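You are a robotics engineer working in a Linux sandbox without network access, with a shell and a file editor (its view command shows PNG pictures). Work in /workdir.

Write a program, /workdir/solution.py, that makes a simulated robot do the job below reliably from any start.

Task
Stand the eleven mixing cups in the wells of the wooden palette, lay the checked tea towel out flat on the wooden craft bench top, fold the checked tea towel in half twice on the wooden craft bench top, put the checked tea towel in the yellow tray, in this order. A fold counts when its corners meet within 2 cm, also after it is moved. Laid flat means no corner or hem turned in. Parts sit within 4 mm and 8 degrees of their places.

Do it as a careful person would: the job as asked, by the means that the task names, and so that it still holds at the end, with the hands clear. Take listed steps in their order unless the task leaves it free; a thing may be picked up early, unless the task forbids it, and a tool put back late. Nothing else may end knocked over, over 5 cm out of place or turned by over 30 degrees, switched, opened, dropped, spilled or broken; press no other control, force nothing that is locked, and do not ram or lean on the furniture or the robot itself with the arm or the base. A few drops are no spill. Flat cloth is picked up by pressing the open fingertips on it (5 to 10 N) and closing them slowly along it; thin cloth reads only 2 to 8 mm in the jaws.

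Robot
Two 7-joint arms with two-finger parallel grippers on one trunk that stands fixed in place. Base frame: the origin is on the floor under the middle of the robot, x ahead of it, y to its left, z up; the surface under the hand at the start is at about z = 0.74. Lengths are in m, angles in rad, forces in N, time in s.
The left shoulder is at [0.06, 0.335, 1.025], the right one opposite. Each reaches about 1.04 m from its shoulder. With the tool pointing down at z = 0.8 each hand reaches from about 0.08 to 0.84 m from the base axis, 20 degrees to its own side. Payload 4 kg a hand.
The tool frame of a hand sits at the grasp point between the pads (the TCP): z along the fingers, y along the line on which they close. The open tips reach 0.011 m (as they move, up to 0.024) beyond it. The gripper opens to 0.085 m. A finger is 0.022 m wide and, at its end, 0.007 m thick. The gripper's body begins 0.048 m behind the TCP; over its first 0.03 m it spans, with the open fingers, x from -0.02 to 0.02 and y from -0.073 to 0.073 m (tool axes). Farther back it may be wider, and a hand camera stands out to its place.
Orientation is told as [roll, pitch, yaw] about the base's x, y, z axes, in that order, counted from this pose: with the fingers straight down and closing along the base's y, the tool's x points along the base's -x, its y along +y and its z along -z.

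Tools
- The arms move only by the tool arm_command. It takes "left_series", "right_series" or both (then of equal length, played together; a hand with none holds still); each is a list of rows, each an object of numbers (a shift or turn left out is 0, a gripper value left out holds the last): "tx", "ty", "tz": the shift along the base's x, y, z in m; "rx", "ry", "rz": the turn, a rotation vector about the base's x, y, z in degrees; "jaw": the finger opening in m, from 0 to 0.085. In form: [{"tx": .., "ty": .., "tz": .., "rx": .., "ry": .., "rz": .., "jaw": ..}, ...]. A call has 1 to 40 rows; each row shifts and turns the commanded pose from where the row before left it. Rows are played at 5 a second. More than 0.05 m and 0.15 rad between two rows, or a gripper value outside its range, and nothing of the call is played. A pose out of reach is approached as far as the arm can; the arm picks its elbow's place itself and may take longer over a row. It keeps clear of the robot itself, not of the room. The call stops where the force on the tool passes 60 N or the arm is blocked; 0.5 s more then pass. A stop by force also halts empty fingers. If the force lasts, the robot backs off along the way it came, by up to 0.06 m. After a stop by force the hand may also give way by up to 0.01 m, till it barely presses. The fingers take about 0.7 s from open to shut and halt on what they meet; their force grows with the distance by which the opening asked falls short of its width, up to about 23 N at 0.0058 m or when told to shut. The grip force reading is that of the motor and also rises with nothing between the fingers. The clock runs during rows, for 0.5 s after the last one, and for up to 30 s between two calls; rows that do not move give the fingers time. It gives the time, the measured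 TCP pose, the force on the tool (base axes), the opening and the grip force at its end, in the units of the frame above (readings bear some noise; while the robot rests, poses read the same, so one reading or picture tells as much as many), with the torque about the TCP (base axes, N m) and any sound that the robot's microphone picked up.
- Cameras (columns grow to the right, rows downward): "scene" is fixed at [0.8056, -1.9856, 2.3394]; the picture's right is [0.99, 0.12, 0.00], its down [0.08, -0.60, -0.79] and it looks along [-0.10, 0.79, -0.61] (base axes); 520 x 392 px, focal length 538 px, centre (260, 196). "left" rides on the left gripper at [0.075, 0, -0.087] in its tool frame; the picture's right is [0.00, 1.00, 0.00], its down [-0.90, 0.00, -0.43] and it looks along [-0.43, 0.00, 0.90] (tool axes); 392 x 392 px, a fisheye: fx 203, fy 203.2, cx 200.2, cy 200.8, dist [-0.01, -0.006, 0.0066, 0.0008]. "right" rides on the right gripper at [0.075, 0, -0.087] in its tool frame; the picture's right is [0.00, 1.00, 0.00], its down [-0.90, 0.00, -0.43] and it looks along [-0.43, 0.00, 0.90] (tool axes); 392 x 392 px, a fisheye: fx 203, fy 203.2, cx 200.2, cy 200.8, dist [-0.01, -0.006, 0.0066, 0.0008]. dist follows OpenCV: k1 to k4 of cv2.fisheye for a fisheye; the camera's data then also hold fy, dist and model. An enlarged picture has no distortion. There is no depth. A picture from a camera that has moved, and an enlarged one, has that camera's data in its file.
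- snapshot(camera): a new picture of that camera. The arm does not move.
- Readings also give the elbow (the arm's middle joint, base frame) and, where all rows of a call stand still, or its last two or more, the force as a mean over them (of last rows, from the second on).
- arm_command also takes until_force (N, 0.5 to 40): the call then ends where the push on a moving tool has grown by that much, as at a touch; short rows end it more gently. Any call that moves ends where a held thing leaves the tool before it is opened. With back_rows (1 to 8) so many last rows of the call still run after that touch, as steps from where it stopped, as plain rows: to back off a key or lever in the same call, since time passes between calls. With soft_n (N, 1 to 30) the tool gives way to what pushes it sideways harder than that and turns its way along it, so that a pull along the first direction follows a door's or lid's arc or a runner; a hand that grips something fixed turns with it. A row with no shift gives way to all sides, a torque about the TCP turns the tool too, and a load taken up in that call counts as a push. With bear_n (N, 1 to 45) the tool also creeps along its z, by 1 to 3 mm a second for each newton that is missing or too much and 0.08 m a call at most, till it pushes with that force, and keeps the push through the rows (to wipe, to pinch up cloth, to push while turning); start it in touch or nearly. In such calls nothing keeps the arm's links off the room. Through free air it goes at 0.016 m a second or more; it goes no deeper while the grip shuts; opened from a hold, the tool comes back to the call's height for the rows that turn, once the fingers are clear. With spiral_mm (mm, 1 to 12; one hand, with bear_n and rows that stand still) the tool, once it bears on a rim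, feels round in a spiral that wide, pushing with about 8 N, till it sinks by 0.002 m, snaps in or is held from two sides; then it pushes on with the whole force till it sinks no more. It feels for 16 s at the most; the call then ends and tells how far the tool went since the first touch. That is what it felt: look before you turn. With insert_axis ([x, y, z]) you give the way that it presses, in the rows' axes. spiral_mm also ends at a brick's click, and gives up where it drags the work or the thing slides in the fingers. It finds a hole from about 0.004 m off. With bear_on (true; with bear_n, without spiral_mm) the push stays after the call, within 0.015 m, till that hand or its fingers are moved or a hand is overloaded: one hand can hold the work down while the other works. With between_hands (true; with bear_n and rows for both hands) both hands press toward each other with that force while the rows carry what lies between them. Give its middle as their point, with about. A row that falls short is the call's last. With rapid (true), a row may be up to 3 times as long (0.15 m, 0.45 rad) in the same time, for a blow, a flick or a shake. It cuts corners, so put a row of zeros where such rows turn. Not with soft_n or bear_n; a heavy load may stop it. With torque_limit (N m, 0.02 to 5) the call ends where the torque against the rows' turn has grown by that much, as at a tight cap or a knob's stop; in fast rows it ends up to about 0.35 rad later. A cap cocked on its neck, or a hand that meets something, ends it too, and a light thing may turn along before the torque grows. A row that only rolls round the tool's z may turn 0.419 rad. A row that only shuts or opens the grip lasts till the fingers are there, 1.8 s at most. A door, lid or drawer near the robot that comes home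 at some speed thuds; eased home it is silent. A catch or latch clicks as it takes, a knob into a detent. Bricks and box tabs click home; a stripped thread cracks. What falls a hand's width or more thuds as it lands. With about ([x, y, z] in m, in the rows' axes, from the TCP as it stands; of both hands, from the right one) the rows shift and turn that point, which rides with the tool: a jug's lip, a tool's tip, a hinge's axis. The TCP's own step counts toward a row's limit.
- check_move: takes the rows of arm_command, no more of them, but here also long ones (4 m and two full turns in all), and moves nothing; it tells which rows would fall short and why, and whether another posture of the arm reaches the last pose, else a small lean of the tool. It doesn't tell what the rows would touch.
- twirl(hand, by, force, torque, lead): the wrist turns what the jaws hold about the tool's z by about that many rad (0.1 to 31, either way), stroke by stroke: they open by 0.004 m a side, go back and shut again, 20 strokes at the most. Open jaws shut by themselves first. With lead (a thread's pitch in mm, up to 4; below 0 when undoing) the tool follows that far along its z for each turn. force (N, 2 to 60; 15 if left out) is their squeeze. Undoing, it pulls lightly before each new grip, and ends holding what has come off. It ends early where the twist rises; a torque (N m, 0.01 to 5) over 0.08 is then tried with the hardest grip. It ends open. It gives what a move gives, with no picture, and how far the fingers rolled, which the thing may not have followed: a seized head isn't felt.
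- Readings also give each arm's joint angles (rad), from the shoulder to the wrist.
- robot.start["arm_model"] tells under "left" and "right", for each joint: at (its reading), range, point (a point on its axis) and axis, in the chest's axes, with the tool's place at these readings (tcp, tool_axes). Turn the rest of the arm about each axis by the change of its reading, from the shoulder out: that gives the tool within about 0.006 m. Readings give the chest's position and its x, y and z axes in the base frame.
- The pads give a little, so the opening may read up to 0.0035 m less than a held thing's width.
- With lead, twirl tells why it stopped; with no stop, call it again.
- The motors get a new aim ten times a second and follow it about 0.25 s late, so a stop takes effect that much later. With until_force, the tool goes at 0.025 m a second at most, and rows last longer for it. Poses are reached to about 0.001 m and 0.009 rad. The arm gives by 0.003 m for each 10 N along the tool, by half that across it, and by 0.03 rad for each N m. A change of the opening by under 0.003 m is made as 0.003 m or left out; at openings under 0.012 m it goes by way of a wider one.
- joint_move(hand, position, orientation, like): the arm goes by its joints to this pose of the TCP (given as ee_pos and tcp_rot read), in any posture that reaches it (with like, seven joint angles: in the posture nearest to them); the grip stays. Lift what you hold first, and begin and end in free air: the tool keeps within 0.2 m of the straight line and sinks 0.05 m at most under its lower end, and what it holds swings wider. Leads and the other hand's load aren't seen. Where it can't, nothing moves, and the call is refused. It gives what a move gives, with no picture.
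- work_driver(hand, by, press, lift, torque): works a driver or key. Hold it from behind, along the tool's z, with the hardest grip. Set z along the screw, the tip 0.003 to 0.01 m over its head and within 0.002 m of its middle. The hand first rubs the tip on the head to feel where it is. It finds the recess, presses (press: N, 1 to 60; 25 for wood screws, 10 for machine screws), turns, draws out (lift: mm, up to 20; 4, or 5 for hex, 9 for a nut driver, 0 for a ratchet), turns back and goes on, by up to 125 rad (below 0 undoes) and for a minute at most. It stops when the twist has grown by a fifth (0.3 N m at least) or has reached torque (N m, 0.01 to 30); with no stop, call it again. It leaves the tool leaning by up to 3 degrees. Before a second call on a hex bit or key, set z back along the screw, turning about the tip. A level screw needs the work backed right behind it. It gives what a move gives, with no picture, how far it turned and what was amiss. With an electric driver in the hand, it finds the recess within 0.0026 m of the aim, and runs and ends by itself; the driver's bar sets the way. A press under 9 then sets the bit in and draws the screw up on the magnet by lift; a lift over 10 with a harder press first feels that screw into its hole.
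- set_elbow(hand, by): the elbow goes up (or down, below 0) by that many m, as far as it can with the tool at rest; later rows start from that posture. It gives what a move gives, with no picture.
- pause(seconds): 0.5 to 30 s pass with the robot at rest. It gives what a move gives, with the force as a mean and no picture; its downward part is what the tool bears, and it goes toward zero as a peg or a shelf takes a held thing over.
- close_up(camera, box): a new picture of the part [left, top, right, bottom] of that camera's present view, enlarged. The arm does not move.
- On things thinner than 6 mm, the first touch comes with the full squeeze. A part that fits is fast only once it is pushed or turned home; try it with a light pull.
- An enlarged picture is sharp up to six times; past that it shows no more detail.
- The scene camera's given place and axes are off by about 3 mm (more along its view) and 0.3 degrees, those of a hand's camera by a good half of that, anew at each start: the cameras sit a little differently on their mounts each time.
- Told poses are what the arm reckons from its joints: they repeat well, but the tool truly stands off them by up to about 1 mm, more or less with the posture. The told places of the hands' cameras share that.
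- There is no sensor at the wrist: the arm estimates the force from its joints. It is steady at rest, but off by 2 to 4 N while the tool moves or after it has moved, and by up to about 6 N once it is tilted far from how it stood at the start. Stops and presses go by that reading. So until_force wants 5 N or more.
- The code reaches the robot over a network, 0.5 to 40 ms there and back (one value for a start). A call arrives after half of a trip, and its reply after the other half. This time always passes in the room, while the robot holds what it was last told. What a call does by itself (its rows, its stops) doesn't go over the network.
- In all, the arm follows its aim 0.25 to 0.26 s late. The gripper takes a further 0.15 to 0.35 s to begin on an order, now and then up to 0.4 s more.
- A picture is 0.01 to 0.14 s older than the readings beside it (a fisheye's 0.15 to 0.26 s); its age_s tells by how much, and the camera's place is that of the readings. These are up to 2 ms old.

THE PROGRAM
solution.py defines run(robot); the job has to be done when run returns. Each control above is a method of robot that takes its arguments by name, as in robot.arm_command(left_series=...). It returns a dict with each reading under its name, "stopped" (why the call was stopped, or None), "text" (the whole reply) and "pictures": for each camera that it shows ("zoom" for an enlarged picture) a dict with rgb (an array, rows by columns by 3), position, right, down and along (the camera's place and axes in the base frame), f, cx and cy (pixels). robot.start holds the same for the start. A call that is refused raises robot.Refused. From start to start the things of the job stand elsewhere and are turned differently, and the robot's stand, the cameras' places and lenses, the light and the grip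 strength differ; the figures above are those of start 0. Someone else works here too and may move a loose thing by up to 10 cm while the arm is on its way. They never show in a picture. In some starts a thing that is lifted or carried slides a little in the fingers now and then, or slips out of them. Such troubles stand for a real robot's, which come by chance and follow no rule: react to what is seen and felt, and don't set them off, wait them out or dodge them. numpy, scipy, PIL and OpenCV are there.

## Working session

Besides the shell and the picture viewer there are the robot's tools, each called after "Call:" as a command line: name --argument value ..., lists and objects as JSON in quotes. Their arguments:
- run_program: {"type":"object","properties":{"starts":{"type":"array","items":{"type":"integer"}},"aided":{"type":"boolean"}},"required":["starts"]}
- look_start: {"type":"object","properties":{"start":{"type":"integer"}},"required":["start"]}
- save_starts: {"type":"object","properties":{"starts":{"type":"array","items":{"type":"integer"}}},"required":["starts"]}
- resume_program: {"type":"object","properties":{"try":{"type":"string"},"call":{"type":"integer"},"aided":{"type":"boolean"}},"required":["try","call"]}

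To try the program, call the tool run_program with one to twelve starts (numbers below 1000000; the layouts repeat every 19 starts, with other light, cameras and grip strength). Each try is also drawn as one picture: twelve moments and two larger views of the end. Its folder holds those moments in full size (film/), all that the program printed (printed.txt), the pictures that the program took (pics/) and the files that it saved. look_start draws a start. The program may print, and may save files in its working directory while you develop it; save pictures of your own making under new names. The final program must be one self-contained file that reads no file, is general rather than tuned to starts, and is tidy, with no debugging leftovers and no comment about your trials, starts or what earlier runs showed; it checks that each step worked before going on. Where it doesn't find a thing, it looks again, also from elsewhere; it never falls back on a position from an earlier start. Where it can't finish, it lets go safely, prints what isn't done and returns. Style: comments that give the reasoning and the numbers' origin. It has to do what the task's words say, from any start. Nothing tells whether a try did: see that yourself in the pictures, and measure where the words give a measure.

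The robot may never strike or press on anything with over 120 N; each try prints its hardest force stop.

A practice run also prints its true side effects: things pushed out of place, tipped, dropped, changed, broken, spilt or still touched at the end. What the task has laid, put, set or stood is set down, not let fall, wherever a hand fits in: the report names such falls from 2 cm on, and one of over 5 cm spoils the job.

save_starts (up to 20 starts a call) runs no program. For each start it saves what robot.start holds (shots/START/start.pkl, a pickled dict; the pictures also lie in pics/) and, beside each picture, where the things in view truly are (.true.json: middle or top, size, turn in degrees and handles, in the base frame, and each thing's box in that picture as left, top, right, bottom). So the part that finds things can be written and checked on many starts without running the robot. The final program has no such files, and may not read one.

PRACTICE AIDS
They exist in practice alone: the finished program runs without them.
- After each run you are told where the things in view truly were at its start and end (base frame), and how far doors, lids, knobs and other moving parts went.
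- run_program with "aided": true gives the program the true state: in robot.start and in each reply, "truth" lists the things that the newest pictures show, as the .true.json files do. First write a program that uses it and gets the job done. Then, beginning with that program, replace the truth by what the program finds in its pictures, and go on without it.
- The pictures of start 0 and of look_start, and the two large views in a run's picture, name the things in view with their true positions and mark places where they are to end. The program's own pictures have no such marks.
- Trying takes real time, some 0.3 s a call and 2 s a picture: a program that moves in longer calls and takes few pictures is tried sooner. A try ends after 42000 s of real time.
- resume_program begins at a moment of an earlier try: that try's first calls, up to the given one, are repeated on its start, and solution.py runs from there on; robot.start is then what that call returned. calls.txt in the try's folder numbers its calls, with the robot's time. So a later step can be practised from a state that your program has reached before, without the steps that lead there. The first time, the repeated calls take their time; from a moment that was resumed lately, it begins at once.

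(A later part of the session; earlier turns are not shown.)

```bash
cd /workdir; wc -l src/*; cat src/p6*
```

```text
    81 src/p0_head.py
   245 src/p1_arms.py
   158 src/p2_views.py
   139 src/p3_bench.py
   188 src/p4_cups_seen.py
   277 src/p5_cups_job.py
   335 src/p6_towel_seen.py
   416 src/p7_towel_hands.py
   455 src/p8_towel_job.py
   147 src/p9_run.py
  2441 total
# ----------------------------------------------------------------------------------------
# Seeing the towel
#
# It measures 8 x 6 checks. A pink stripe runs along two sides of every check, and stripes
# are red where they cross. So one corner has a stripe along both its hems, the opposite
# one along neither, and the other two along one hem each.
# ----------------------------------------------------------------------------------------

CHECK, STRIPE = 0.0488, 0.0145
TOWEL_LENGTH, TOWEL_WIDTH = 8 * CHECK, 6 * CHECK
TOWEL_DIAGONAL = np.hypot(TOWEL_LENGTH, TOWEL_WIDTH)
LAYER = 0.002
CLOTH_Z = BENCH_Z + LAYER
# The pattern's misfit is 0.06 to 0.13 at a flat corner and up to 0.2 at a wavy one. Where a
# fold only looks like a corner, it is 0.22 or more.
REAL_MISFIT = 0.21
INNER_GAIN = 0.01  # in the second fold the outer layer goes that much further round


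def stripe_at(distance):
    """1 on a stripe and 0 off it, at this distance from a striped hem; blurred like a picture."""
    off_middle = np.abs(wrap(distance - STRIPE / 2, period=CHECK))
    return np.clip(0.5 + (STRIPE / 2 - off_middle) / 0.004, 0.0, 1.0)


@dataclass
class Corner:
    """A point that juts out of the towel's outline."""
    point: np.ndarray
    hems: np.ndarray  # unit vectors along its two sides
    stripes: tuple    # for each, 1 if it sets out across a stripe, and -1 if across white
    misfit: float     # how unlike a real, flat corner it looks

    @property
    def real(self):
        return self.misfit < REAL_MISFIT

    @property
    def inward(self):
        return unit(self.hems.sum(axis=0))

    def facing(self, point):
        """The same corner, with that hem first which leads towards a point."""
        order = 1 if (self.hems[0] - self.hems[1]) @ (point - self.point) > 0 else -1
        return Corner(self.point, self.hems[::order], self.stripes[::order], self.misfit)


@dataclass
class Hem:
    """A stretch of hem by which the towel can be lifted."""
    ends: tuple  # as corners that face each other; the first one is real
    length: float

    @property
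    def flat(self):
        return self.ends[1].real


class TowelView(TopView):
    """A top view with the towel picked out."""

    def __init__(self, pictures, low, high, edge_x, z=CLOTH_Z):
        super().__init__(pictures, low, high, z, 0.001)
        usable = self.seen & (self.xy[..., 0] > edge_x)
        usable &= self.brightness > np.median(self.brightness[usable]) - 0.95  # no grippers
        # Wood is no more red than yellow; the squares are by 0.8, or by 0.5 when blurred.
        squares = opened(usable & (self.redness - self.yellowness > 0.35), 2)
        if self.area(squares) < STRIPE ** 2:
            raise OutOfSight("the towel is not in sight")
        # The cloth next to the red squares shows what its colours are in this light.
        beside = usable & (cv2.dilate(squares.astype(np.uint8), disc(12)) > 0)
        beside &= ~squares
        cloth_level = np.percentile(self.yellowness[beside], 35)
        paleness = np.clip((cloth_level + 0.145 - self.yellowness) / 0.12, 0.0, 1.0)
        pale = usable & (paleness > 0.5)
        pale &= self.redness > np.percentile(self.redness[beside & pale], 15) - 0.17  # not green
        pale = opened(pale | squares, 2)
        self.cloth = ndimage.binary_fill_holes(largest_part(closed(pale, 2), squares))
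        self.bare = usable & (paleness < 0.5)
        self.cover = cv2.GaussianBlur(np.float32(~self.bare | self.cloth), (0, 0), 1.5)
        # 0 for white, 1 for pink and 2 for red: the number of stripes at each place.
        white = np.percentile(self.redness[self.cloth], 25)
        self.stripes = np.interp(self.redness - white, [0.0, 0.165, 0.8], [0, 1, 2])
        self.edge = self.outline(self.cloth)
        self.centre = self.xy[self.cloth].mean(axis=0)
        self.cut_off = self.sample(ndimage.distance_transform_edt(self.seen), self.edge) < 6

    @cached_property
    def corners(self):
        """The sharp points of the outline, those most like a real corner first."""
        edge = ndimage.gaussian_filter1d(self.edge, 2.0, axis=0, mode="wrap")
        ahead, behind = np.roll(edge, -18, axis=0) - edge, np.roll(edge, 18, axis=0) - edge
        angles = np.degrees(np.arctan2(cross(ahead.T, behind.T), (ahead * behind).sum(axis=1)))
        angles %= 360
        sharpest = angles == ndimage.minimum_filter1d(angles, 25, mode="wrap")
        sharpest &= ~self.cut_off
        found = [self.match_corner(edge[i], bearing(ahead[i]), bearing(ahead[i]) + angles[i])
                 for i in np.flatnonzero(sharpest & (angles < max(135, angles.min() + 15)))]
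        if not found:
            raise OutOfSight("no tip of the towel shows")
        return sorted(found, key=lambda corner: corner.misfit)

    def shortfall(self, point):
        """How near the outline comes to a point."""
        return np.linalg.norm(self.edge - point, axis=1).min()

    def tip_height(self, corner, other):
        """How high a corner's tip stands over the plane, by its parallax between this view and
        another. The outline rounds the tip off, and so shows only 0.7 of that."""
        first, second = ((view.eye[:2] - corner.point) / (view.eye[2] - view.z) for view in (self, other))
        way = np.sign((first - second) @ corner.inward) * unit(second - first)
        reaches = []
        for view in self, other:
            offsets = view.edge - corner.point
            by_tip = (np.linalg.norm(offsets, axis=1) < 0.04) & (np.abs(cross(way, offsets.T)) < 0.008)
            if by_tip.sum() < 3:
                raise OutOfSight("a corner of the towel does not show")
            reaches.append(np.sort(offsets[by_tip] @ way)[-2:].mean())
        return (reaches[1] - reaches[0]) / ((first - second) @ way) / 0.7

    def match_pattern(self, guess, u, v, depth, phase=0.0):
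        """Fit a patch of the pattern, and any bare bench beside it, near a guess. Its points
        lie u and v along the guess's hems, and `depth` inside the cloth's edge."""
        on_cloth, by_hem = depth > 0.002, (depth < 0.01) & (u + v < 0.045) & (depth.min() < 0)
        cover = np.clip(0.5 + depth[by_hem] / 0.004, 0.0, 1.0)
        pattern = stripe_at(guess.stripes[0] * (u + phase)) + stripe_at(guess.stripes[1] * v)

        def placed(fit):
            hems = direction([bearing(hem) for hem in guess.hems] + fit[2:4]).T
            return guess.point + fit[:2], hems

        def misfits(fit):
            point, hems = placed(fit)
            xy = point + (np.stack([u, v], axis=1) * (1 + fit[4:])) @ hems
            return np.concatenate([
                (self.sample(self.stripes, xy) - pattern)[on_cloth] / np.sqrt(on_cloth.sum()),
                (self.sample(self.cover, xy[by_hem]) - cover) / np.sqrt(2 * by_hem.sum() + 1),
                # Cloth shears and wrinkles a little, but hardly stretches.
                [0.4 * hems[0] @ hems[1], *fit[4:]]])

        best = least_squares(misfits, np.zeros(6), x_scale=[0.002, 0.002, 4, 4, 0.05, 0.05],
                             max_nfev=20, ftol=1e-3)
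        return Corner(*placed(best.x), guess.stripes, float(np.linalg.norm(best.fun)))

    def match_corner(self, point, first, second):
        """The kind of corner that best fits a point of the outline whose sides run at these
        bearings."""
        u, v = np.mgrid[-0.009:0.075:0.003, -0.009:0.075:0.003]
        u, v = u[u + v < 0.105], v[u + v < 0.105]
        square = direction((first + second) / 2 + np.array([-45, 45])).T
        corner = min((self.match_pattern(Corner(point, square, stripes, 0), u, v, np.minimum(u, v))
                      for stripes in itertools.product((1, -1), repeat=2)),
                     key=lambda match: match.misfit)
        # The pattern fits a corner whose very tip is turned in, but the outline stops short.
        corner.misfit += 15 * max(self.shortfall(corner.point) - 0.005, 0)
        if not corner.real:
            corner.point, corner.hems = point, direction([first, second]).T
        return corner

    def follow_hem(self, corner):
        """Follow a real corner's first hem, half a check at a time, as far as the pattern fits,
        and yield the stretches that end beside the bare bench. If nothing lies across the hem,
        the one to the crumpled tip at its other end comes last."""
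        u, v = (grid.ravel() for grid in np.mgrid[-0.058:-0.003:0.003, 0.003:0.058:0.003])
        length, stride = 1.5 * CHECK, CHECK / 2
        end = replace(corner, point=corner.point + length * corner.hems[0])
        while length < TOWEL_LENGTH - stride / 2:
            guess = replace(end, point=end.point + stride * end.hems[0])
            match = self.match_pattern(guess, u, v, v, length + stride)
            if match.misfit > 0.3 or np.linalg.norm(match.point - guess.point) > 0.008:
                break
            end, length = match, length + stride
            beside, within = [[-0.005, -0.01], [-0.03, -0.01]], [[-0.006, 0.006]]
            if end.real and self.is_bare(end.point + beside @ end.hems) \
                    and not self.is_bare(end.point + within @ end.hems):
                yield Hem((corner, replace(end, hems=end.hems * [[-1], [1]])), length)
        for tip in self.corners:
            chord = tip.point - corner.point
            distance = np.linalg.norm(chord)
            if not tip.real and length < distance < TOWEL_LENGTH + 0.02 \
                    and chord @ corner.hems[0] > distance * np.cos(np.radians(14)):
                beside = np.linspace(corner.point, tip.point, 10) - 0.02 * corner.hems[1]
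                if length > 0.6 * distance or self.is_bare(beside):
                    yield Hem((corner, tip), distance)

    @cached_property
    def box(self):
        return Rectangle.around(self.edge)

    def square_corner(self, *signs):
        """Where two sides meet if the towel lies square to the base; the signs of x and y tell
        which corner. The sides are taken 3 cm from it, because its tip may be round."""
        inner = max(self.box.corners, key=lambda corner: corner @ signs) - 0.03 * np.array(signs)
        offsets = (self.edge - inner) * signs
        bands = [self.edge[(offsets[:, axis] > 0) & (np.abs(offsets[:, 1 - axis]) < 0.012), axis]
                 for axis in (0, 1)]
        if min(map(len, bands)) < 10:
            raise OutOfSight("a corner of the towel does not show")
        return np.array([np.median(band) for band in bands])

    @cached_property
    def outer_corners(self):
        """The corners nearest to those of the box: near right, far right, far left, near left."""
        points = sorted(self.box.corners, key=lambda point: bearing(point - self.box.centre))
        return [min(self.corners, key=lambda corner, point=point: np.linalg.norm(corner.point - point))
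                for point in points]

    @property
    def share(self):
        """How much of the towel's area it covers."""
        return self.area(self.cloth) / (TOWEL_LENGTH * TOWEL_WIDTH)

    @property
    def is_open(self):
        """Whether no more than a small corner can be turned in."""
        return bool(self.share > 0.967)

    def is_bare(self, points):
        return self.sample(self.cover, points).mean() < 0.25

    def is_whole(self, hem):
        end = hem.ends[1]
        return hem.flat and self.is_bare(end.point + [[-0.01, 0.01], [-0.01, 0.03]] @ end.hems)

    @cached_property
    def hems(self):
        """The best first: a whole hem, else the longest; a crumpled end counts against it."""
        def merit(hem):
            quality = 1 + 2 * self.is_whole(hem) - sum(end.misfit for end in hem.ends)
            return hem.length + CHECK * hem.flat * quality

        found = [hem for corner in self.corners if corner.real for along in corner.hems
                 for hem in self.follow_hem(corner.facing(corner.point + along))]
        return sorted(found, key=merit, reverse=True)


@dataclass
class TopLayer:
    """The uppermost layer of the flat or folded towel. A place on it is counted from one of its
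    corners, along the long hem and along the short one."""
    view: TowelView
    axes: np.ndarray
    stripes: np.ndarray  # as those of a corner
    size: np.ndarray

    @classmethod
    def of_flat(cls, view):
        corner = min(view.outer_corners, key=lambda corner: corner.misfit)
        axes = view.box.axes * np.sign(view.box.axes @ (view.centre - corner.point))[:, None]
        stripes = corner.facing(corner.point + axes[0]).stripes
        return cls(view, axes, np.array(stripes), np.array([TOWEL_LENGTH, TOWEL_WIDTH]))

    def seen_in(self, view):
        """The same layer in a new view, with its corner at the far right."""
        left = view.box.leftward[0]
        return replace(self, view=view, axes=np.array([direction(bearing(left) + 90), left]))

    def find(self, place):
        """Where a place lies, by the phase of the stripes in the check around it. The outline
        alone would be misled by wrinkles, and by lower layers that stick out."""
        view = self.view
        guess = view.centre + (place - self.size / 2) @ self.axes
        local = (view.xy[view.cloth] - guess) @ self.axes.T
        weights = view.stripes[view.cloth] * (np.abs(local).max(axis=1) < CHECK / 2)
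        wave = weights @ np.exp(2j * np.pi * (local + place - self.stripes * STRIPE / 2) / CHECK)
        return guess + np.angle(wave) / (2 * np.pi) * CHECK @ self.axes

    @cached_property
    def marks(self):
        """A place in each check, with a 1 added, and the points where these lie."""
        places = np.array(list(itertools.product(
            *(np.linspace(0.04, side - 0.04, round(side / CHECK)) for side in self.size))))
        return at_height(places, 1), np.array([self.find(place) for place in places])

    @cached_property
    def frame(self):
        """The affine map that best takes places to points: its two axes, and its origin."""
        return np.linalg.lstsq(*self.marks, rcond=None)[0]

    @property
    def shear(self):
        """How far the weave is pulled out of square. Folded about a short line of the pattern,
        the towel's lower half ends that much to the left of the upper one, as seen from the fold."""
        along, across, _ = self.frame
        return -TOWEL_LENGTH * along @ across * np.sign(cross(along, across))

    @property
    def corner(self):
        return Corner(self.frame[2], self.axes, tuple(self.stripes), 0.0)

    def outline(self):
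        """That of all layers, as places on this one."""
        return (self.view.edge - self.frame[2]) @ np.linalg.inv(self.frame[:2])

    def least_gap(self):
        """How near the four corners of the once folded towel can come in the second fold. A
        lower layer that lies askew or is longer shows in the outline. One that is shorter has
        the missing length in a bulge at the fold, there and back."""
        u, v = self.outline().T
        by_hem = (u > 0.005) & (u < 0.04)
        sides = [np.median(v[by_hem & (side * (v - TOWEL_WIDTH / 2) > 0)]) for side in (-1, 1)]
        skew = sum(sides) - TOWEL_WIDTH
        longer = max(-np.median(u[(np.abs(v - across) < 0.02) & (u < 0.1)])
                     for across in (0.035, TOWEL_WIDTH - 0.035))
        shorter = 2 * (u.max() - self.size[0] - LAYER)
        log('  strip longer', round(longer * 1000, 1), 'shorter', round(shorter * 1000, 1), 'skew', round(skew * 1000, 1))  # DEV
        return max(shorter, np.hypot(longer, max(abs(skew), abs(skew - INNER_GAIN))))

    def corner_gap(self, height):
        """How far apart the four corners of the twice folded towel lie. The longer layers show
        in the outline. The lowest one may be shorter and hidden, but its corner is the mirror
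        image of the top one in the second fold. The top one is at a height over it."""
        outline = self.outline()
        u, v = outline.T
        # A corner ends 1 to 2 mm short of where its hems would meet.
        top, longest = 0.0015 + np.array([(0, 0), (u[v < 0.04].min(), v[u < 0.04].min())])
        jutting = outline[np.argmin(outline @ direction([22, 45, 68]), axis=0)]
        on_fold = (v > 0.75 * self.size[1]) & (u > 0.015) & (u < 0.15)
        slope, width = np.polyfit(u[on_fold], v[on_fold], 1)
        mirrored = slope * TOWEL_WIDTH, 2 * width - TOWEL_WIDTH + 0.007  # the loop takes that up
        lowest = np.clip(mirrored, longest, (max(u.max() - self.size[0], longest[0]), np.inf))
        points = np.vstack([at_height(top, height), at_height(jutting, 1.5 * LAYER), at_height(lowest, 0)])
        log('  layers', (points[:, :2] * 1000).round().tolist())  # DEV
        return np.linalg.norm(points[:, None] - points, axis=-1).max()

    def is_neat(self):
        """Layers that miss each other by 2 cm make the towel 1 cm larger if they lie in line,
        and widen the box around it if they lie askew. A ruck in the top layer puts its pattern
        off by up to 5 mm, and an edge that has flopped back by over 1 cm."""
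        view, (places, points) = self.view, self.marks
        off_pattern = np.linalg.norm(places @ self.frame - points, axis=1).max()
        sides = np.sqrt(12 * np.linalg.eigvalsh(np.cov(view.xy[view.cloth].T)))  # of a rectangle
        body, box = sides - sorted(self.size), np.sort(view.box.size) - sorted(self.size)
        dev_gap(view, body, box)  # DEV
        return np.abs(body).max() < 0.009 and box.max() < 0.022 and off_pattern < 0.008
```

```bash
cd /workdir; cat src/p8*
```

```text
# ----------------------------------------------------------------------------------------
# Spreading and folding
# ----------------------------------------------------------------------------------------

SMOOTHING = 0.07  # rolls out a hem that is tucked under by half of that
FOLD_DRAG = 0.10  # how much further the hands go than the hanging halves are long
PACKET_Z = CLOTH_Z + 3 * LAYER
FLAT_MISFIT = 0.18  # at a corner; one with its very tip turned in has 0.28 or more
TALL_TIP = 0.007  # a lower one is pressed flat by the cloth that comes to lie on it
CORNER_GAP = 0.019  # the 2 cm allowed, less what the measure falls short
TIME_LIMIT = 3000   # s; the job takes about 750 s, and folding afresh 400 s more


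def lies_flat(view, misfit):
    """Whether all of the towel shows, each corner has its pattern and each hem its full length."""
    if not view.is_open:
        return False
    points = np.array([corner.point for corner in view.outer_corners])
    sides = np.sort(np.linalg.norm(np.roll(points, -1, axis=0) - points, axis=1))
    short = np.max(np.repeat([TOWEL_WIDTH, TOWEL_LENGTH], 2) - sides)
    log('sides', view.share, sides, [round(corner.misfit, 2) for corner in view.outer_corners])  # DEV
    return short < misfit / 20 and max(corner.misfit for corner in view.outer_corners) < misfit


def first_in_reach(hands, options):
    """The first set of grips that the hands can take."""
    return next(filter(hands.can_pinch, options), None)


def hem_grips(hem):
    """The ways to take a hem's ends with the arms uncrossed. For a hem that runs away from the
    robot, the arm on its side of the lane has the most room at the near end."""
    chord, middle = hem.ends[0].point - hem.ends[1].point, hem.ends[0].point + hem.ends[1].point
    order = 1 if chord[1] - 0.3 * np.sign(middle[1]) * chord[0] > 0 else -1
    # A short stretch ends before the corner, so that its second end needs no inset.
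    insets = CORNER_INSET, np.clip(hem.length - CORNER_INSET - LEAST_SPAN, 0, CORNER_INSET)
    for step in (order, -order):
        grips = [Grip.on_corner(*hold) for hold in zip(HANDS, hem.ends[::step], insets[::step])]
        apart = grips[0].point - grips[1].point
        if apart[1] > -0.3 * hem.length and np.linalg.norm(apart) > LEAST_SPAN - 0.005:
            yield grips


def way_to_lay(grips):
    """The way that leaves the same side of the towel up, so that the held hem falls forward."""
    left, right = grips
    return 1 if cross(left.point - right.point, left.inward + right.inward) > 0 else -1


def lay_by_hem(hands, hem, grips, over_edge=False):
    """Hung by one hem, the towel falls open, and it is then drawn on to the bench. All of it
    comes to lie flat but for the hem in the hands."""
    left, right = grips
    way = 1 if over_edge else way_to_lay(grips)
    span = max(np.linalg.norm(left.point - right.point) - 0.004, LEAST_SPAN)
    # Where the hands hold only a part of the hem, the rest needs room beyond its second end.
    rest_side = np.sign((hem.ends[1].point - hem.ends[0].point) @ (left.point - right.point))
    hands.track = hands.lane.place(TOWEL_WIDTH)[1] - rest_side * hem.flat * (TOWEL_LENGTH - hem.length) / 3
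    log('== by hem', round(span,3), way, [(g.opening, g.flap) for g in grips])  # DEV
    hands.pinch(grips)
    if left.flap and right.flap:
        hands.hang(span, hands.laying_start(way))
    else:  # a crumpled end may hide any length of hem
        span = hands.stretch(way)
    depth = TOWEL_WIDTH if span > TOWEL_WIDTH - 0.02 else TOWEL_LENGTH
    if over_edge:
        hands.draw_over_edge(span, depth)
    beyond = depth / 2 + SMOOTHING - max(left.flap, right.flap)
    hands.lay(way, span, depth, hands.lane.place(depth)[0] + way * beyond)


def lay_afresh(hands, view, misses=0, side=0):
    """Lay the towel by its best hem within reach, or after a miss by the next best; returns
    whether there is one. To open a corner it goes over the bench's edge, if possible with the
    same side up (1) or the other (-1)."""
    options = [(hem, grips) for hem in view.hems[misses % 3:] for grips in hem_grips(hem)]
    if side:  # else a short hem turns the towel by a quarter, and then a long one can go either way
        options.sort(key=lambda option: (not view.is_whole(option[0]),
                                         (way_to_lay(option[1]) != side) * option[0].length))
    for hem, grips in options:
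        if hands.can_pinch(grips):
            lay_by_hem(hands, hem, grips, side and view.is_whole(hem))
            return True
    return False


def smooth(hands, view, flat):
    """Slide a nearly flat towel by the hem that lies best, so that the opposite one trails and
    rolls out; unlike a pinch, this leaves no crease. Returns whether it could be done."""
    if view.share < 0.62:
        return False
    for hem in view.hems:
        if not hem.flat or abs(hem.ends[0].hems[0][1]) < 0.9:
            continue
        breadth, depth = (TOWEL_LENGTH, TOWEL_WIDTH)[::1 if hem.length > 6.2 * CHECK else -1]
        along, across = hem.ends[0].hems
        square = np.array([[0, np.sign(along[1])], [np.sign(across[0]), 0]])
        goal = hands.lane.place(depth) - np.array([breadth, depth]) / 2 @ square
        if hem.length < breadth - 0.01:  # it must be laid again, which is easiest where it is
            goal[1] = hem.ends[0].point[1]
        pull = (hem.ends[0].point - goal) @ square[1]
        if flat and pull < 0:
            continue
        if not flat:
            goal -= max(SMOOTHING - 0.01 - pull, 0) * square[1]
        along = unit(hem.ends[1].point - hem.ends[0].point)
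        turn = np.transpose([along, unit(across - across @ along * along)]) @ square
        grips = first_in_reach(hands, (
            [replace(grip, travel=goal + (grip.point - hem.ends[0].point) @ turn - grip.point)
             for grip in grips] for grips in hem_grips(hem)))
        if grips and goal[0] > hands.lane.edge_x:
            log('== smooth', round(hem.length/CHECK,1), goal - hem.ends[0].point)  # DEV
            shifts = np.array([grip.travel for grip in grips])
            hands.slide(grips, shifts / 2 - 0.025 * square[0], shifts)
            return True
    return False


def take_heap(hands, view, misses):
    """By the tip that most likely is a corner, or after a miss by the next best."""
    def merit(tip):
        jut = tip.point - view.centre
        trailed = 0 if untouched else -jut @ hands.drawn
        return 0.3 * tip.real - 0.15 * tip.misfit + np.linalg.norm(jut) + trailed

    log('== unravel', misses)  # DEV
    # The heap as it was found hides its corners up to 6 cm in from its tips. A narrow pinch
    # takes only the top layer, so that the rest can fall open, but it may miss.
    untouched = hands.drawn is None
    opening = PLEAT_OPENING + 0.015 * (misses % 2)
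    options = [[Grip.on_tip(hand, tip, unit(view.centre - tip.point), 0.09 if untouched else 0.05, opening)]
               for tip in sorted(view.corners, key=merit, reverse=True)
               for hand in (HANDS if tip.point[1] > view.centre[1] else HANDS[::-1])]
    grips = first_in_reach(hands, options[misses % 6 // 2 * 2:] + options)
    if not grips:
        raise Trouble("no tip of the towel is within reach")
    hands.rest(OTHER[grips[0].hand])
    hands.pinch(grips)


def unravel(hands):
    """Make the towel in one hand show a hem. Its lowest point is a corner, and stretched
    between the hand and that corner it drops two more corners, with their hems. If it hangs
    too short for two hands, it is put down, to be taken by that corner next."""
    (first,) = hands.held
    start, end = hands.trail(first)
    try:
        tips = hands.look((start + end) / 2, 0.33).corners
    except OutOfSight:
        tips = []
    tips.sort(key=lambda tip: tip.point @ unit(end - start) - 0.05 * tip.real)
    options = [Grip.on_tip(OTHER[first], tip, tip.inward, 0.055 - 0.01 * tip.real) for tip in tips[:2]]
    grips = first_in_reach(hands, ([grip] for grip in options if np.linalg.norm(
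        at_height(grip.point, BENCH_Z) - hands.tip(first)) > LEAST_SPAN))
    if grips:
        hands.pinch(grips)
        hands.track = hands.lane.middle[1]
        hands.lay(1, hands.stretch(1), TOWEL_WIDTH, hands.lane.middle[0] + 0.13)
    else:
        log('== short', len(tips))  # DEV
        hands.rest(OTHER[first])
        hands.put_down(first)


def recover(hands):
    """After a failed step, free the hands. Returns whether the towel had to be put down. The
    last hand never opens up high, since a last corner in its jaws reads next to nothing."""
    hanging = False
    if hands.held:
        hands.arms.set_jaws(hands.held, 0, 0)
    for hand in sorted(hands.held, key=hands.arms.opening):
        if len(hands.held) == 2 or hands.tip(hand)[2] < BENCH_Z + 0.05:
            hands.let_go([hand])
        else:
            hanging = hands.arms.opening(hand) > 0.0005
            hands.rest(OTHER[hand])
            hands.put_down(hand)
    for hand in filter(hands.arms.is_contorted, HANDS):
        log('FLIPPED', hand)  # DEV
        with suppress(Trouble):
            hands.arms.shift([hand], z=0.08)
        hands.arms.go_home(hand)
    return hanging


def spread(hands):
    """Get the towel flat and into its place, and return the view of it."""
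    misses = slides = mendings = 0
    pressed = False
    while hands.arms.time < TIME_LIMIT and misses < 18:
        try:
            if recover(hands):
                misses = 0
            view = hands.look()
            raised = [corner for corner in view.corners
                      if corner.real and view.shortfall(corner.point) > 0.0047]
            if view.is_open and raised and not pressed:
                pressed = True
                for corner in raised:
                    hands.press_tip(corner)
                continue
            # The very tip of a corner may keep a crease that no laying takes out.
            flat = lies_flat(view, FLAT_MISFIT + np.interp(mendings, [0, 5, 8], [0, 0.07, 0.2]))
            if flat:
                depth = sum(view.box.size) - view.box.leftward[1]
                if np.linalg.norm(view.centre - hands.lane.place(depth)) < 0.03 or slides > 2:
                    return view
            else: dev_budget()  # DEV
            slides += 1
            if (flat or slides <= 1 + view.is_open) and smooth(hands, view, flat):
                continue
            slides, pressed = 0, False
            # A picture does not tell to which side a tip is turned in, so the sides take turns.
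            if not lay_afresh(hands, view, misses, view.is_open * (-1) ** mendings):
                take_heap(hands, view, misses)
                unravel(hands)
            misses, mendings = 0, mendings + view.is_open
        except Trouble as trouble:
            report(trouble)
            misses += 1
    raise Stuck("the towel does not lie flat")


def strip_place(lane):
    """Where the middle of the first fold belongs: clear of the bench's edge and the board, and
    no further to the right than the left hand can bring the corners in the second fold."""
    return np.array([max(lane.edge_x + 0.035, 0.385), max(lane.right_y + 0.033 + TOWEL_WIDTH / 2, -0.04)])


def harmless_orders(hands, view, ends):
    """The orders in which the left and right hand may take the ends of the first fold. A tip
    that stands up gets tucked in if its half goes below, so the tallest is to go on top."""
    heights = np.array([hands.tip_height(view, corner, corner.point, 0.25) for corner in view.outer_corners])
    dev_tips(view, heights)  # DEV
    heights -= heights.min()
    sides = np.sign([cross(corner.point - ends[1], ends[0] - ends[1]) for corner in view.outer_corners])
    below = {order: heights[sides != order].max() for order in (1, -1)}
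    log('  below', below)  # DEV
    return [ends[::order] for order in below if below[order] < max(TALL_TIP, below[-order] + 0.0015)]


def fold_once(hands, sheet, particular):
    """Lift the towel by its short centre line, so that its halves hang against each other, and
    lay them down together towards the robot. No hem is touched, and the pinched ridge becomes
    the fold. Returns the strip's top layer, or None if the towel must first lie otherwise."""
    ends = np.array([sheet.find((TOWEL_LENGTH / 2, across)) for across in (0.04, TOWEL_WIDTH - 0.04)])
    way, hanging = direction(180), TOWEL_LENGTH / 2 - 0.4 * PLEAT_OPENING
    end = strip_place(hands.lane) - 0.017 * way  # the ridge tips forwards by that much
    start = end - (hanging + FOLD_DRAG) * way
    # It is turned square right before the robot, where both arms have reach to spare.
    lifting = [((end[0] + 0.12, 0.0), hanging + 0.035, 0, share) for share in np.linspace(0, 1, 5)]
    lifting.append((start, hanging + 0.035, 10))
    # The way sets out shallow, so that the hems are brushed backwards as they touch and do not buckle.
    laying = [(start + 0.02 * way, hanging + 0.006, 10), (start + 0.08 * way, hanging - 0.025, 10),
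              (end - 0.05 * way, 0.03), (end - 0.03 * way, 0.018), (end, 0.018)]
    # Twisted jaws shift the halves along the fold. That makes up for the shear of the weave, and
    # in advance for half of what the inner layer gains in the second fold.
    twist = np.degrees(np.arcsin(np.clip((INNER_GAIN / 2 - 0.9 * sheet.shear) / PLEAT_OPENING, -0.4, 0.4)))
    log('== fold 1', round(sheet.view.box.angle), 'shear', round(1000 * sheet.shear, 1), 'twist', round(twist)); log_towel('flat')  # DEV
    orders = harmless_orders(hands, sheet.view, ends) if particular else [ends, ends[::-1]]
    ridge = hands.plan_ridge(orders, PLEAT_OPENING, way, lifting + laying, twist)
    if not ridge:
        return None
    hands.pinch(ridge.grips)
    hands.carry(ridge, lifting)
    hands.carry(ridge, laying)
    hands.leave(ridge)
    # The far half lies on top. Counted from its other end, a hem's pattern is reversed.
    senses = [np.sign(direction(bearing(axis) + ridge.turn) @ (-1, 1)) for axis in sheet.axes]
    return replace(sheet, stripes=sheet.stripes * senses, size=sheet.size / (2, 1))


def slanted(point, height, heading, lean, towards, opening=0.0):
    """The pose whose fingers lean towards a bearing, with the tip of the one on the left of the
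    heading at a point, and its lowest edge at a height over the bench."""
    axes = tool_axes(tool_pose(np.zeros(3), heading, lean, towards))
    edge = np.abs(axes[2, :2]) @ (FINGER_WIDTH / 2, FINGER_THICKNESS)
    tip = (0.0, -opening / 2, tip_length(opening))
    return tool_pose(at_height(point, BENCH_Z + height + edge), heading, lean, towards, tip)


class EdgeHold:
    """Both hands at the left edge of the folded towel. A pinch from above would shift its layers
    against each other, so they take it by its faces."""

    def __init__(self, hands, view, depth, thickness):
        self.hands, self.arms, self.thickness = hands, hands.arms, thickness
        self.near_left, self.far_left = view.square_corner(-1, 1), view.square_corner(1, 1)
        self.grips = {"left": self.far_left + (-0.026, -depth), "right": self.near_left + (0.028, -0.024)}

    def do(self):
        """Take the edge, move it and leave it; returns whether the hands kept hold of it."""
        try:
            self.take_loop()
            self.take_corners()
            self.move()
        except Trouble as trouble:
            report(trouble)
            self.back_out()
            return False
        self.leave()
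        return True

    def raised(self, gap):
        """The right hand's pose with the near left corner this far off the bench."""
        return slanted(self.grips["right"] - (0.008, 0), gap + self.thickness, 90, 35, 0)

    def take_loop(self):
        """The first fold is a loop 1 cm high, so that one slanting finger gets under it."""
        arms, opening = self.arms, 0.03

        def wedge(back, width, height=0.0005):
            lower_tip = self.grips["right"] - (back + width * direction(35)[0], 0)
            return slanted(lower_tip, height, 90, 35, 0, width)

        waiting = slanted(self.near_left + (0.12, 0.06), 0.07, 20, 40, -90, 0.06)
        arms.move({"left": waiting, "right": wedge(0.016, opening, 0.06)},
                  jaw={"left": 0.06, "right": opening}, rapid=True)
        arms.raise_elbow("left", 0.025)  # the slanting hand brings it further out than any other step
        arms.move({"right": [wedge(0.016, opening), wedge(0, opening)]}, step=0.008)
        for width in (0.6 * opening, 0.2 * opening):  # the lower finger stays on the bench
            with suppress(Slipped):  # a loop that gives way in the jaws may be told as lost
                arms.move({"right": wedge(0, width + 0.0024)}, jaw=width)
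        arms.set_jaws(["right"], 0, 0)
        arms.move({"right": self.raised(0.031)}, step=0.012)
        log('  loop', arms.opening('right')); hand_shot(arms, 'left', 'lift', (100, 130, 340, 370))  # DEV
        self.hands.check_hold(0.0013, ["right"])

    def take_corners(self):
        """Only right below the other hand is the edge off the bench. There the left hand puts a
        finger in, and with that finger's low side ahead it ploughs along to the far corners."""
        arms, grip, opening = self.arms, self.grips["left"], 0.02 + self.thickness
        inside = self.near_left + (0.025, -0.034)
        entry = [slanted(inside + shift, height, 42, 45, -95, 0.06) for shift, height in (
            ((0.03, 0.074), 0.03), ((0.004, 0.046), 0.002), ((0.0, 0.0), 0.002))]
        arms.move({"left": entry[:2]}, step=0.02)
        arms.move({"left": entry[2]}, step=0.01)
        hand_shot(arms, 'left', 'in', (90, 130, 330, 370)); log('  in', arms.force('left'), arms.force('right'))  # DEV
        first = inside + 0.055 * unit(grip - inside)
        arms.move({"left": slanted(first, 0.002, 15, 50, -90, 0.045), "right": self.raised(0.014)},
                  jaw={"left": [0.055, 0.05, 0.045]}, step=0.008)
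        arms.move({"left": [slanted(grip - (back, 0), 0.002, heading, 50, -90, opening)
                            for back, heading in ((0.034, 10), (0.0, 0))]},
                  jaw=np.linspace(0.045, opening, 4)[1:], step=0.008)
        hand_shot(arms, 'left', 'end', (90, 130, 330, 370))  # DEV
        widths = np.linspace(opening, 0, 5)
        with suppress(Slipped):
            arms.move({"left": [slanted(grip, 0.002, 0, 50, -90, width) for width in widths]}, jaw=widths[1:])
        arms.set_jaws(["left"], 0)
        hand_shot(arms, 'left', 'shut', (90, 130, 330, 370)); log('  corners', [arms.opening(h) for h in HANDS]); log_towel()  # DEV
        self.hands.check_hold(0.0013, HANDS)

    def back_out(self):
        """After a miss, each hand draws its fingers out the way they point, the left one first."""
        arms = self.arms
        for hand in HANDS:
            lifted = shifted(arms.aim[hand], z=0.012)
            back = shifted(lifted, *-0.06 * tool_axes(lifted)[:, 2])
            arms.move({hand: [lifted] * 4 + [back]}, jaw=max(arms.opening(hand), 0.03), step=0.01)
            arms.shift([hand], y=0.1 * (hand == "left"), z=0.06)
        self.hands.rest("left")


class PageTurn(EdgeHold):
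    """The second fold: the strip's left half is turned over like a page."""

    def __init__(self, hands, view):
        super().__init__(hands, view, 0.034, 0.01)
        # The grips' mirror images, less what the cloth gains as it falls out of the jaws.
        self.goals = {"left": view.square_corner(1, -1) + (-0.029, 0.044),
                      "right": view.square_corner(-1, -1) + (0.017, 0.030)}
        # The edge is taut once the hands are 5 mm further apart than their grips were.
        taut = self.goals["left"][0] - (self.grips["left"] - self.grips["right"])[0] - 0.005
        self.goals["right"][0] = max(self.goals["right"][0], taut)
        log('== fold 2', self.near_left, self.far_left, view.square_corner(-1, -1), view.square_corner(1, -1))  # DEV

    def move(self):
        """The arc stays well under the page's width, or it would pull the lower half along. The
        right hand rolls round with the fold, and the left one ends as far over as it reaches."""
        paths = {hand: [] for hand in HANDS}
        for share, height, left_lean, right_lean, right_heading in (
                (0.12, 0.045, 42, 25, 55), (0.5, 0.10, 20, 5, 0),
                (0.85, 0.055, 3, 5, -63), (1, 0.011, -5, 5, -90)):
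            left, right = (self.grips[hand] + share * (self.goals[hand] - self.grips[hand]) for hand in HANDS)
            poses = [slanted(left, height, 0, left_lean + more, -90) for more in range(0, 25, 5)]
            paths["left"].append(next((pose for pose in poses if in_reach("left", pose)), poses[-1]))
            paths["right"].append(slanted(right, height + 0.005, right_heading, right_lean, 0))
        self.arms.move(paths, step=0.016)
        hand_shot(self.arms, 'left', 'over', (60, 80, 340, 360)); log('  over', [self.arms.opening(h) for h in HANDS], [self.arms.force(h) for h in HANDS]); log_towel()  # DEV

    def leave(self):
        """Each hand is drawn off outwards, which lays down the cloth that stood in its jaws. The
        right one opens wide on its way, since the loop springs open and may stay caught."""
        arms = self.arms
        arms.set_jaws(HANDS, 0.016)
        left = arms.aim["left"] + (0, 0, 0, 0, -6, 0)  # it leans, being at the end of its reach
        arms.move({"left": [shifted(left, y=-0.028, z=0.012), shifted(left, y=-0.033, z=0.1)],
                   "right": [shifted(arms.aim["right"], x=-0.047, z=0.012),
                             shifted(arms.aim["right"], x=-0.052, z=0.1)]}, jaw={"right": 0.04}, step=0.012)
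        hand_shot(arms, 'right', 'left', (60, 80, 340, 360)); log_towel('left')  # DEV
        arms.shift(["left"], y=0.15, z=0.1)
        self.hands.rest("left")


class Carry(EdgeHold):
    """The folded towel is drawn low over the rim of the tray, which stands next to it: if it
    hung, its hems would curl under as they land."""

    def __init__(self, hands, view):
        # The last fold is two loops in one another, 2 cm high, and the jaws must get past both.
        super().__init__(hands, view, 0.045, 0.02)
        # The right hand needs room to draw off, and the left edge gains as it falls out of the jaws.
        self.shift = hands.lane.tray.centre - view.box.centre + (0.003, -0.005)
        log('== carry')  # DEV

    def move(self):
        """The hands keep leaning, since bending the towel at their tips shifts its layers."""
        length, way = np.linalg.norm(self.shift), unit(self.shift)
        paths = {hand: [] for hand in HANDS}
        for distance, height, left_lean, right_lean in (
                (0.015, 0.025, 42, 35), (0.06, 0.05, 32, 30), (length - 0.08, 0.05, 22, 25),
                (length - 0.02, 0.03, 17, 15), (length, 0.019, 15, 10)):
            left, right = (self.grips[hand] + distance * way for hand in HANDS)
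            paths["left"].append(slanted(left, height, 0, left_lean, -90))
            paths["right"].append(slanted(right, height + 0.005, 90, right_lean, 0))
        self.arms.move({h: p[:3] for h, p in paths.items()}, step=0.02); paths = {h: p[3:] for h, p in paths.items()}  # DEV
        hand_shot(self.arms, 'left', 'over', (60, 80, 340, 360)); hand_shot(self.arms, 'right', 'over', (60, 80, 340, 360)); log('  drawn', [self.arms.opening(h) for h in HANDS], [self.arms.force(h) for h in HANDS]); log_towel('over')  # DEV
        self.arms.move(paths, step=0.02)
        log_towel('laid')  # DEV

    def leave(self):
        """Each hand is drawn off outwards, and is above the rim before it gets there."""
        left, right = (self.arms.aim[hand] for hand in HANDS)
        self.arms.set_jaws(HANDS, 0.035)
        self.arms.move({"left": [shifted(left, y=0.04, z=0.025), shifted(left, y=0.06, z=0.09)],
                        "right": [shifted(right, x=-0.035, z=0.022), shifted(right, x=-0.05, z=0.09)]},
                       step=0.015)
        hand_shot(self.arms, 'right', 'left', (60, 80, 340, 360))  # DEV
        self.arms.shift(["right"], y=-0.2, z=0.05)


def fold_again(hands, strip):
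    """Check the first fold and make the second. Returns the packet's top layer."""
    middle = strip_place(hands.lane) + (TOWEL_LENGTH / 4, 0)
    for _ in range(3):
        strip = strip.seen_in(hands.look(middle, 0.33, CLOTH_Z + LAYER))
        if not strip.is_neat() or strip.least_gap() > CORNER_GAP:
            raise Trouble("the corners of the first fold do not meet")
        if np.linalg.norm(strip.view.centre - middle) > 0.03 or abs(strip.axes[1, 0]) > 0.14:
            raise Trouble("the once folded towel is out of its place")
        if PageTurn(hands, strip.view).do():
            # The corner that is now on top is the one diagonally opposite to the strip's.
            packet = replace(strip, stripes=-strip.stripes, size=strip.size / (1, 2))
            return packet.seen_in(hands.look(middle - (0, TOWEL_WIDTH / 4), 0.3, PACKET_Z))
    raise Trouble("the hands do not get hold of the folded edge")
```

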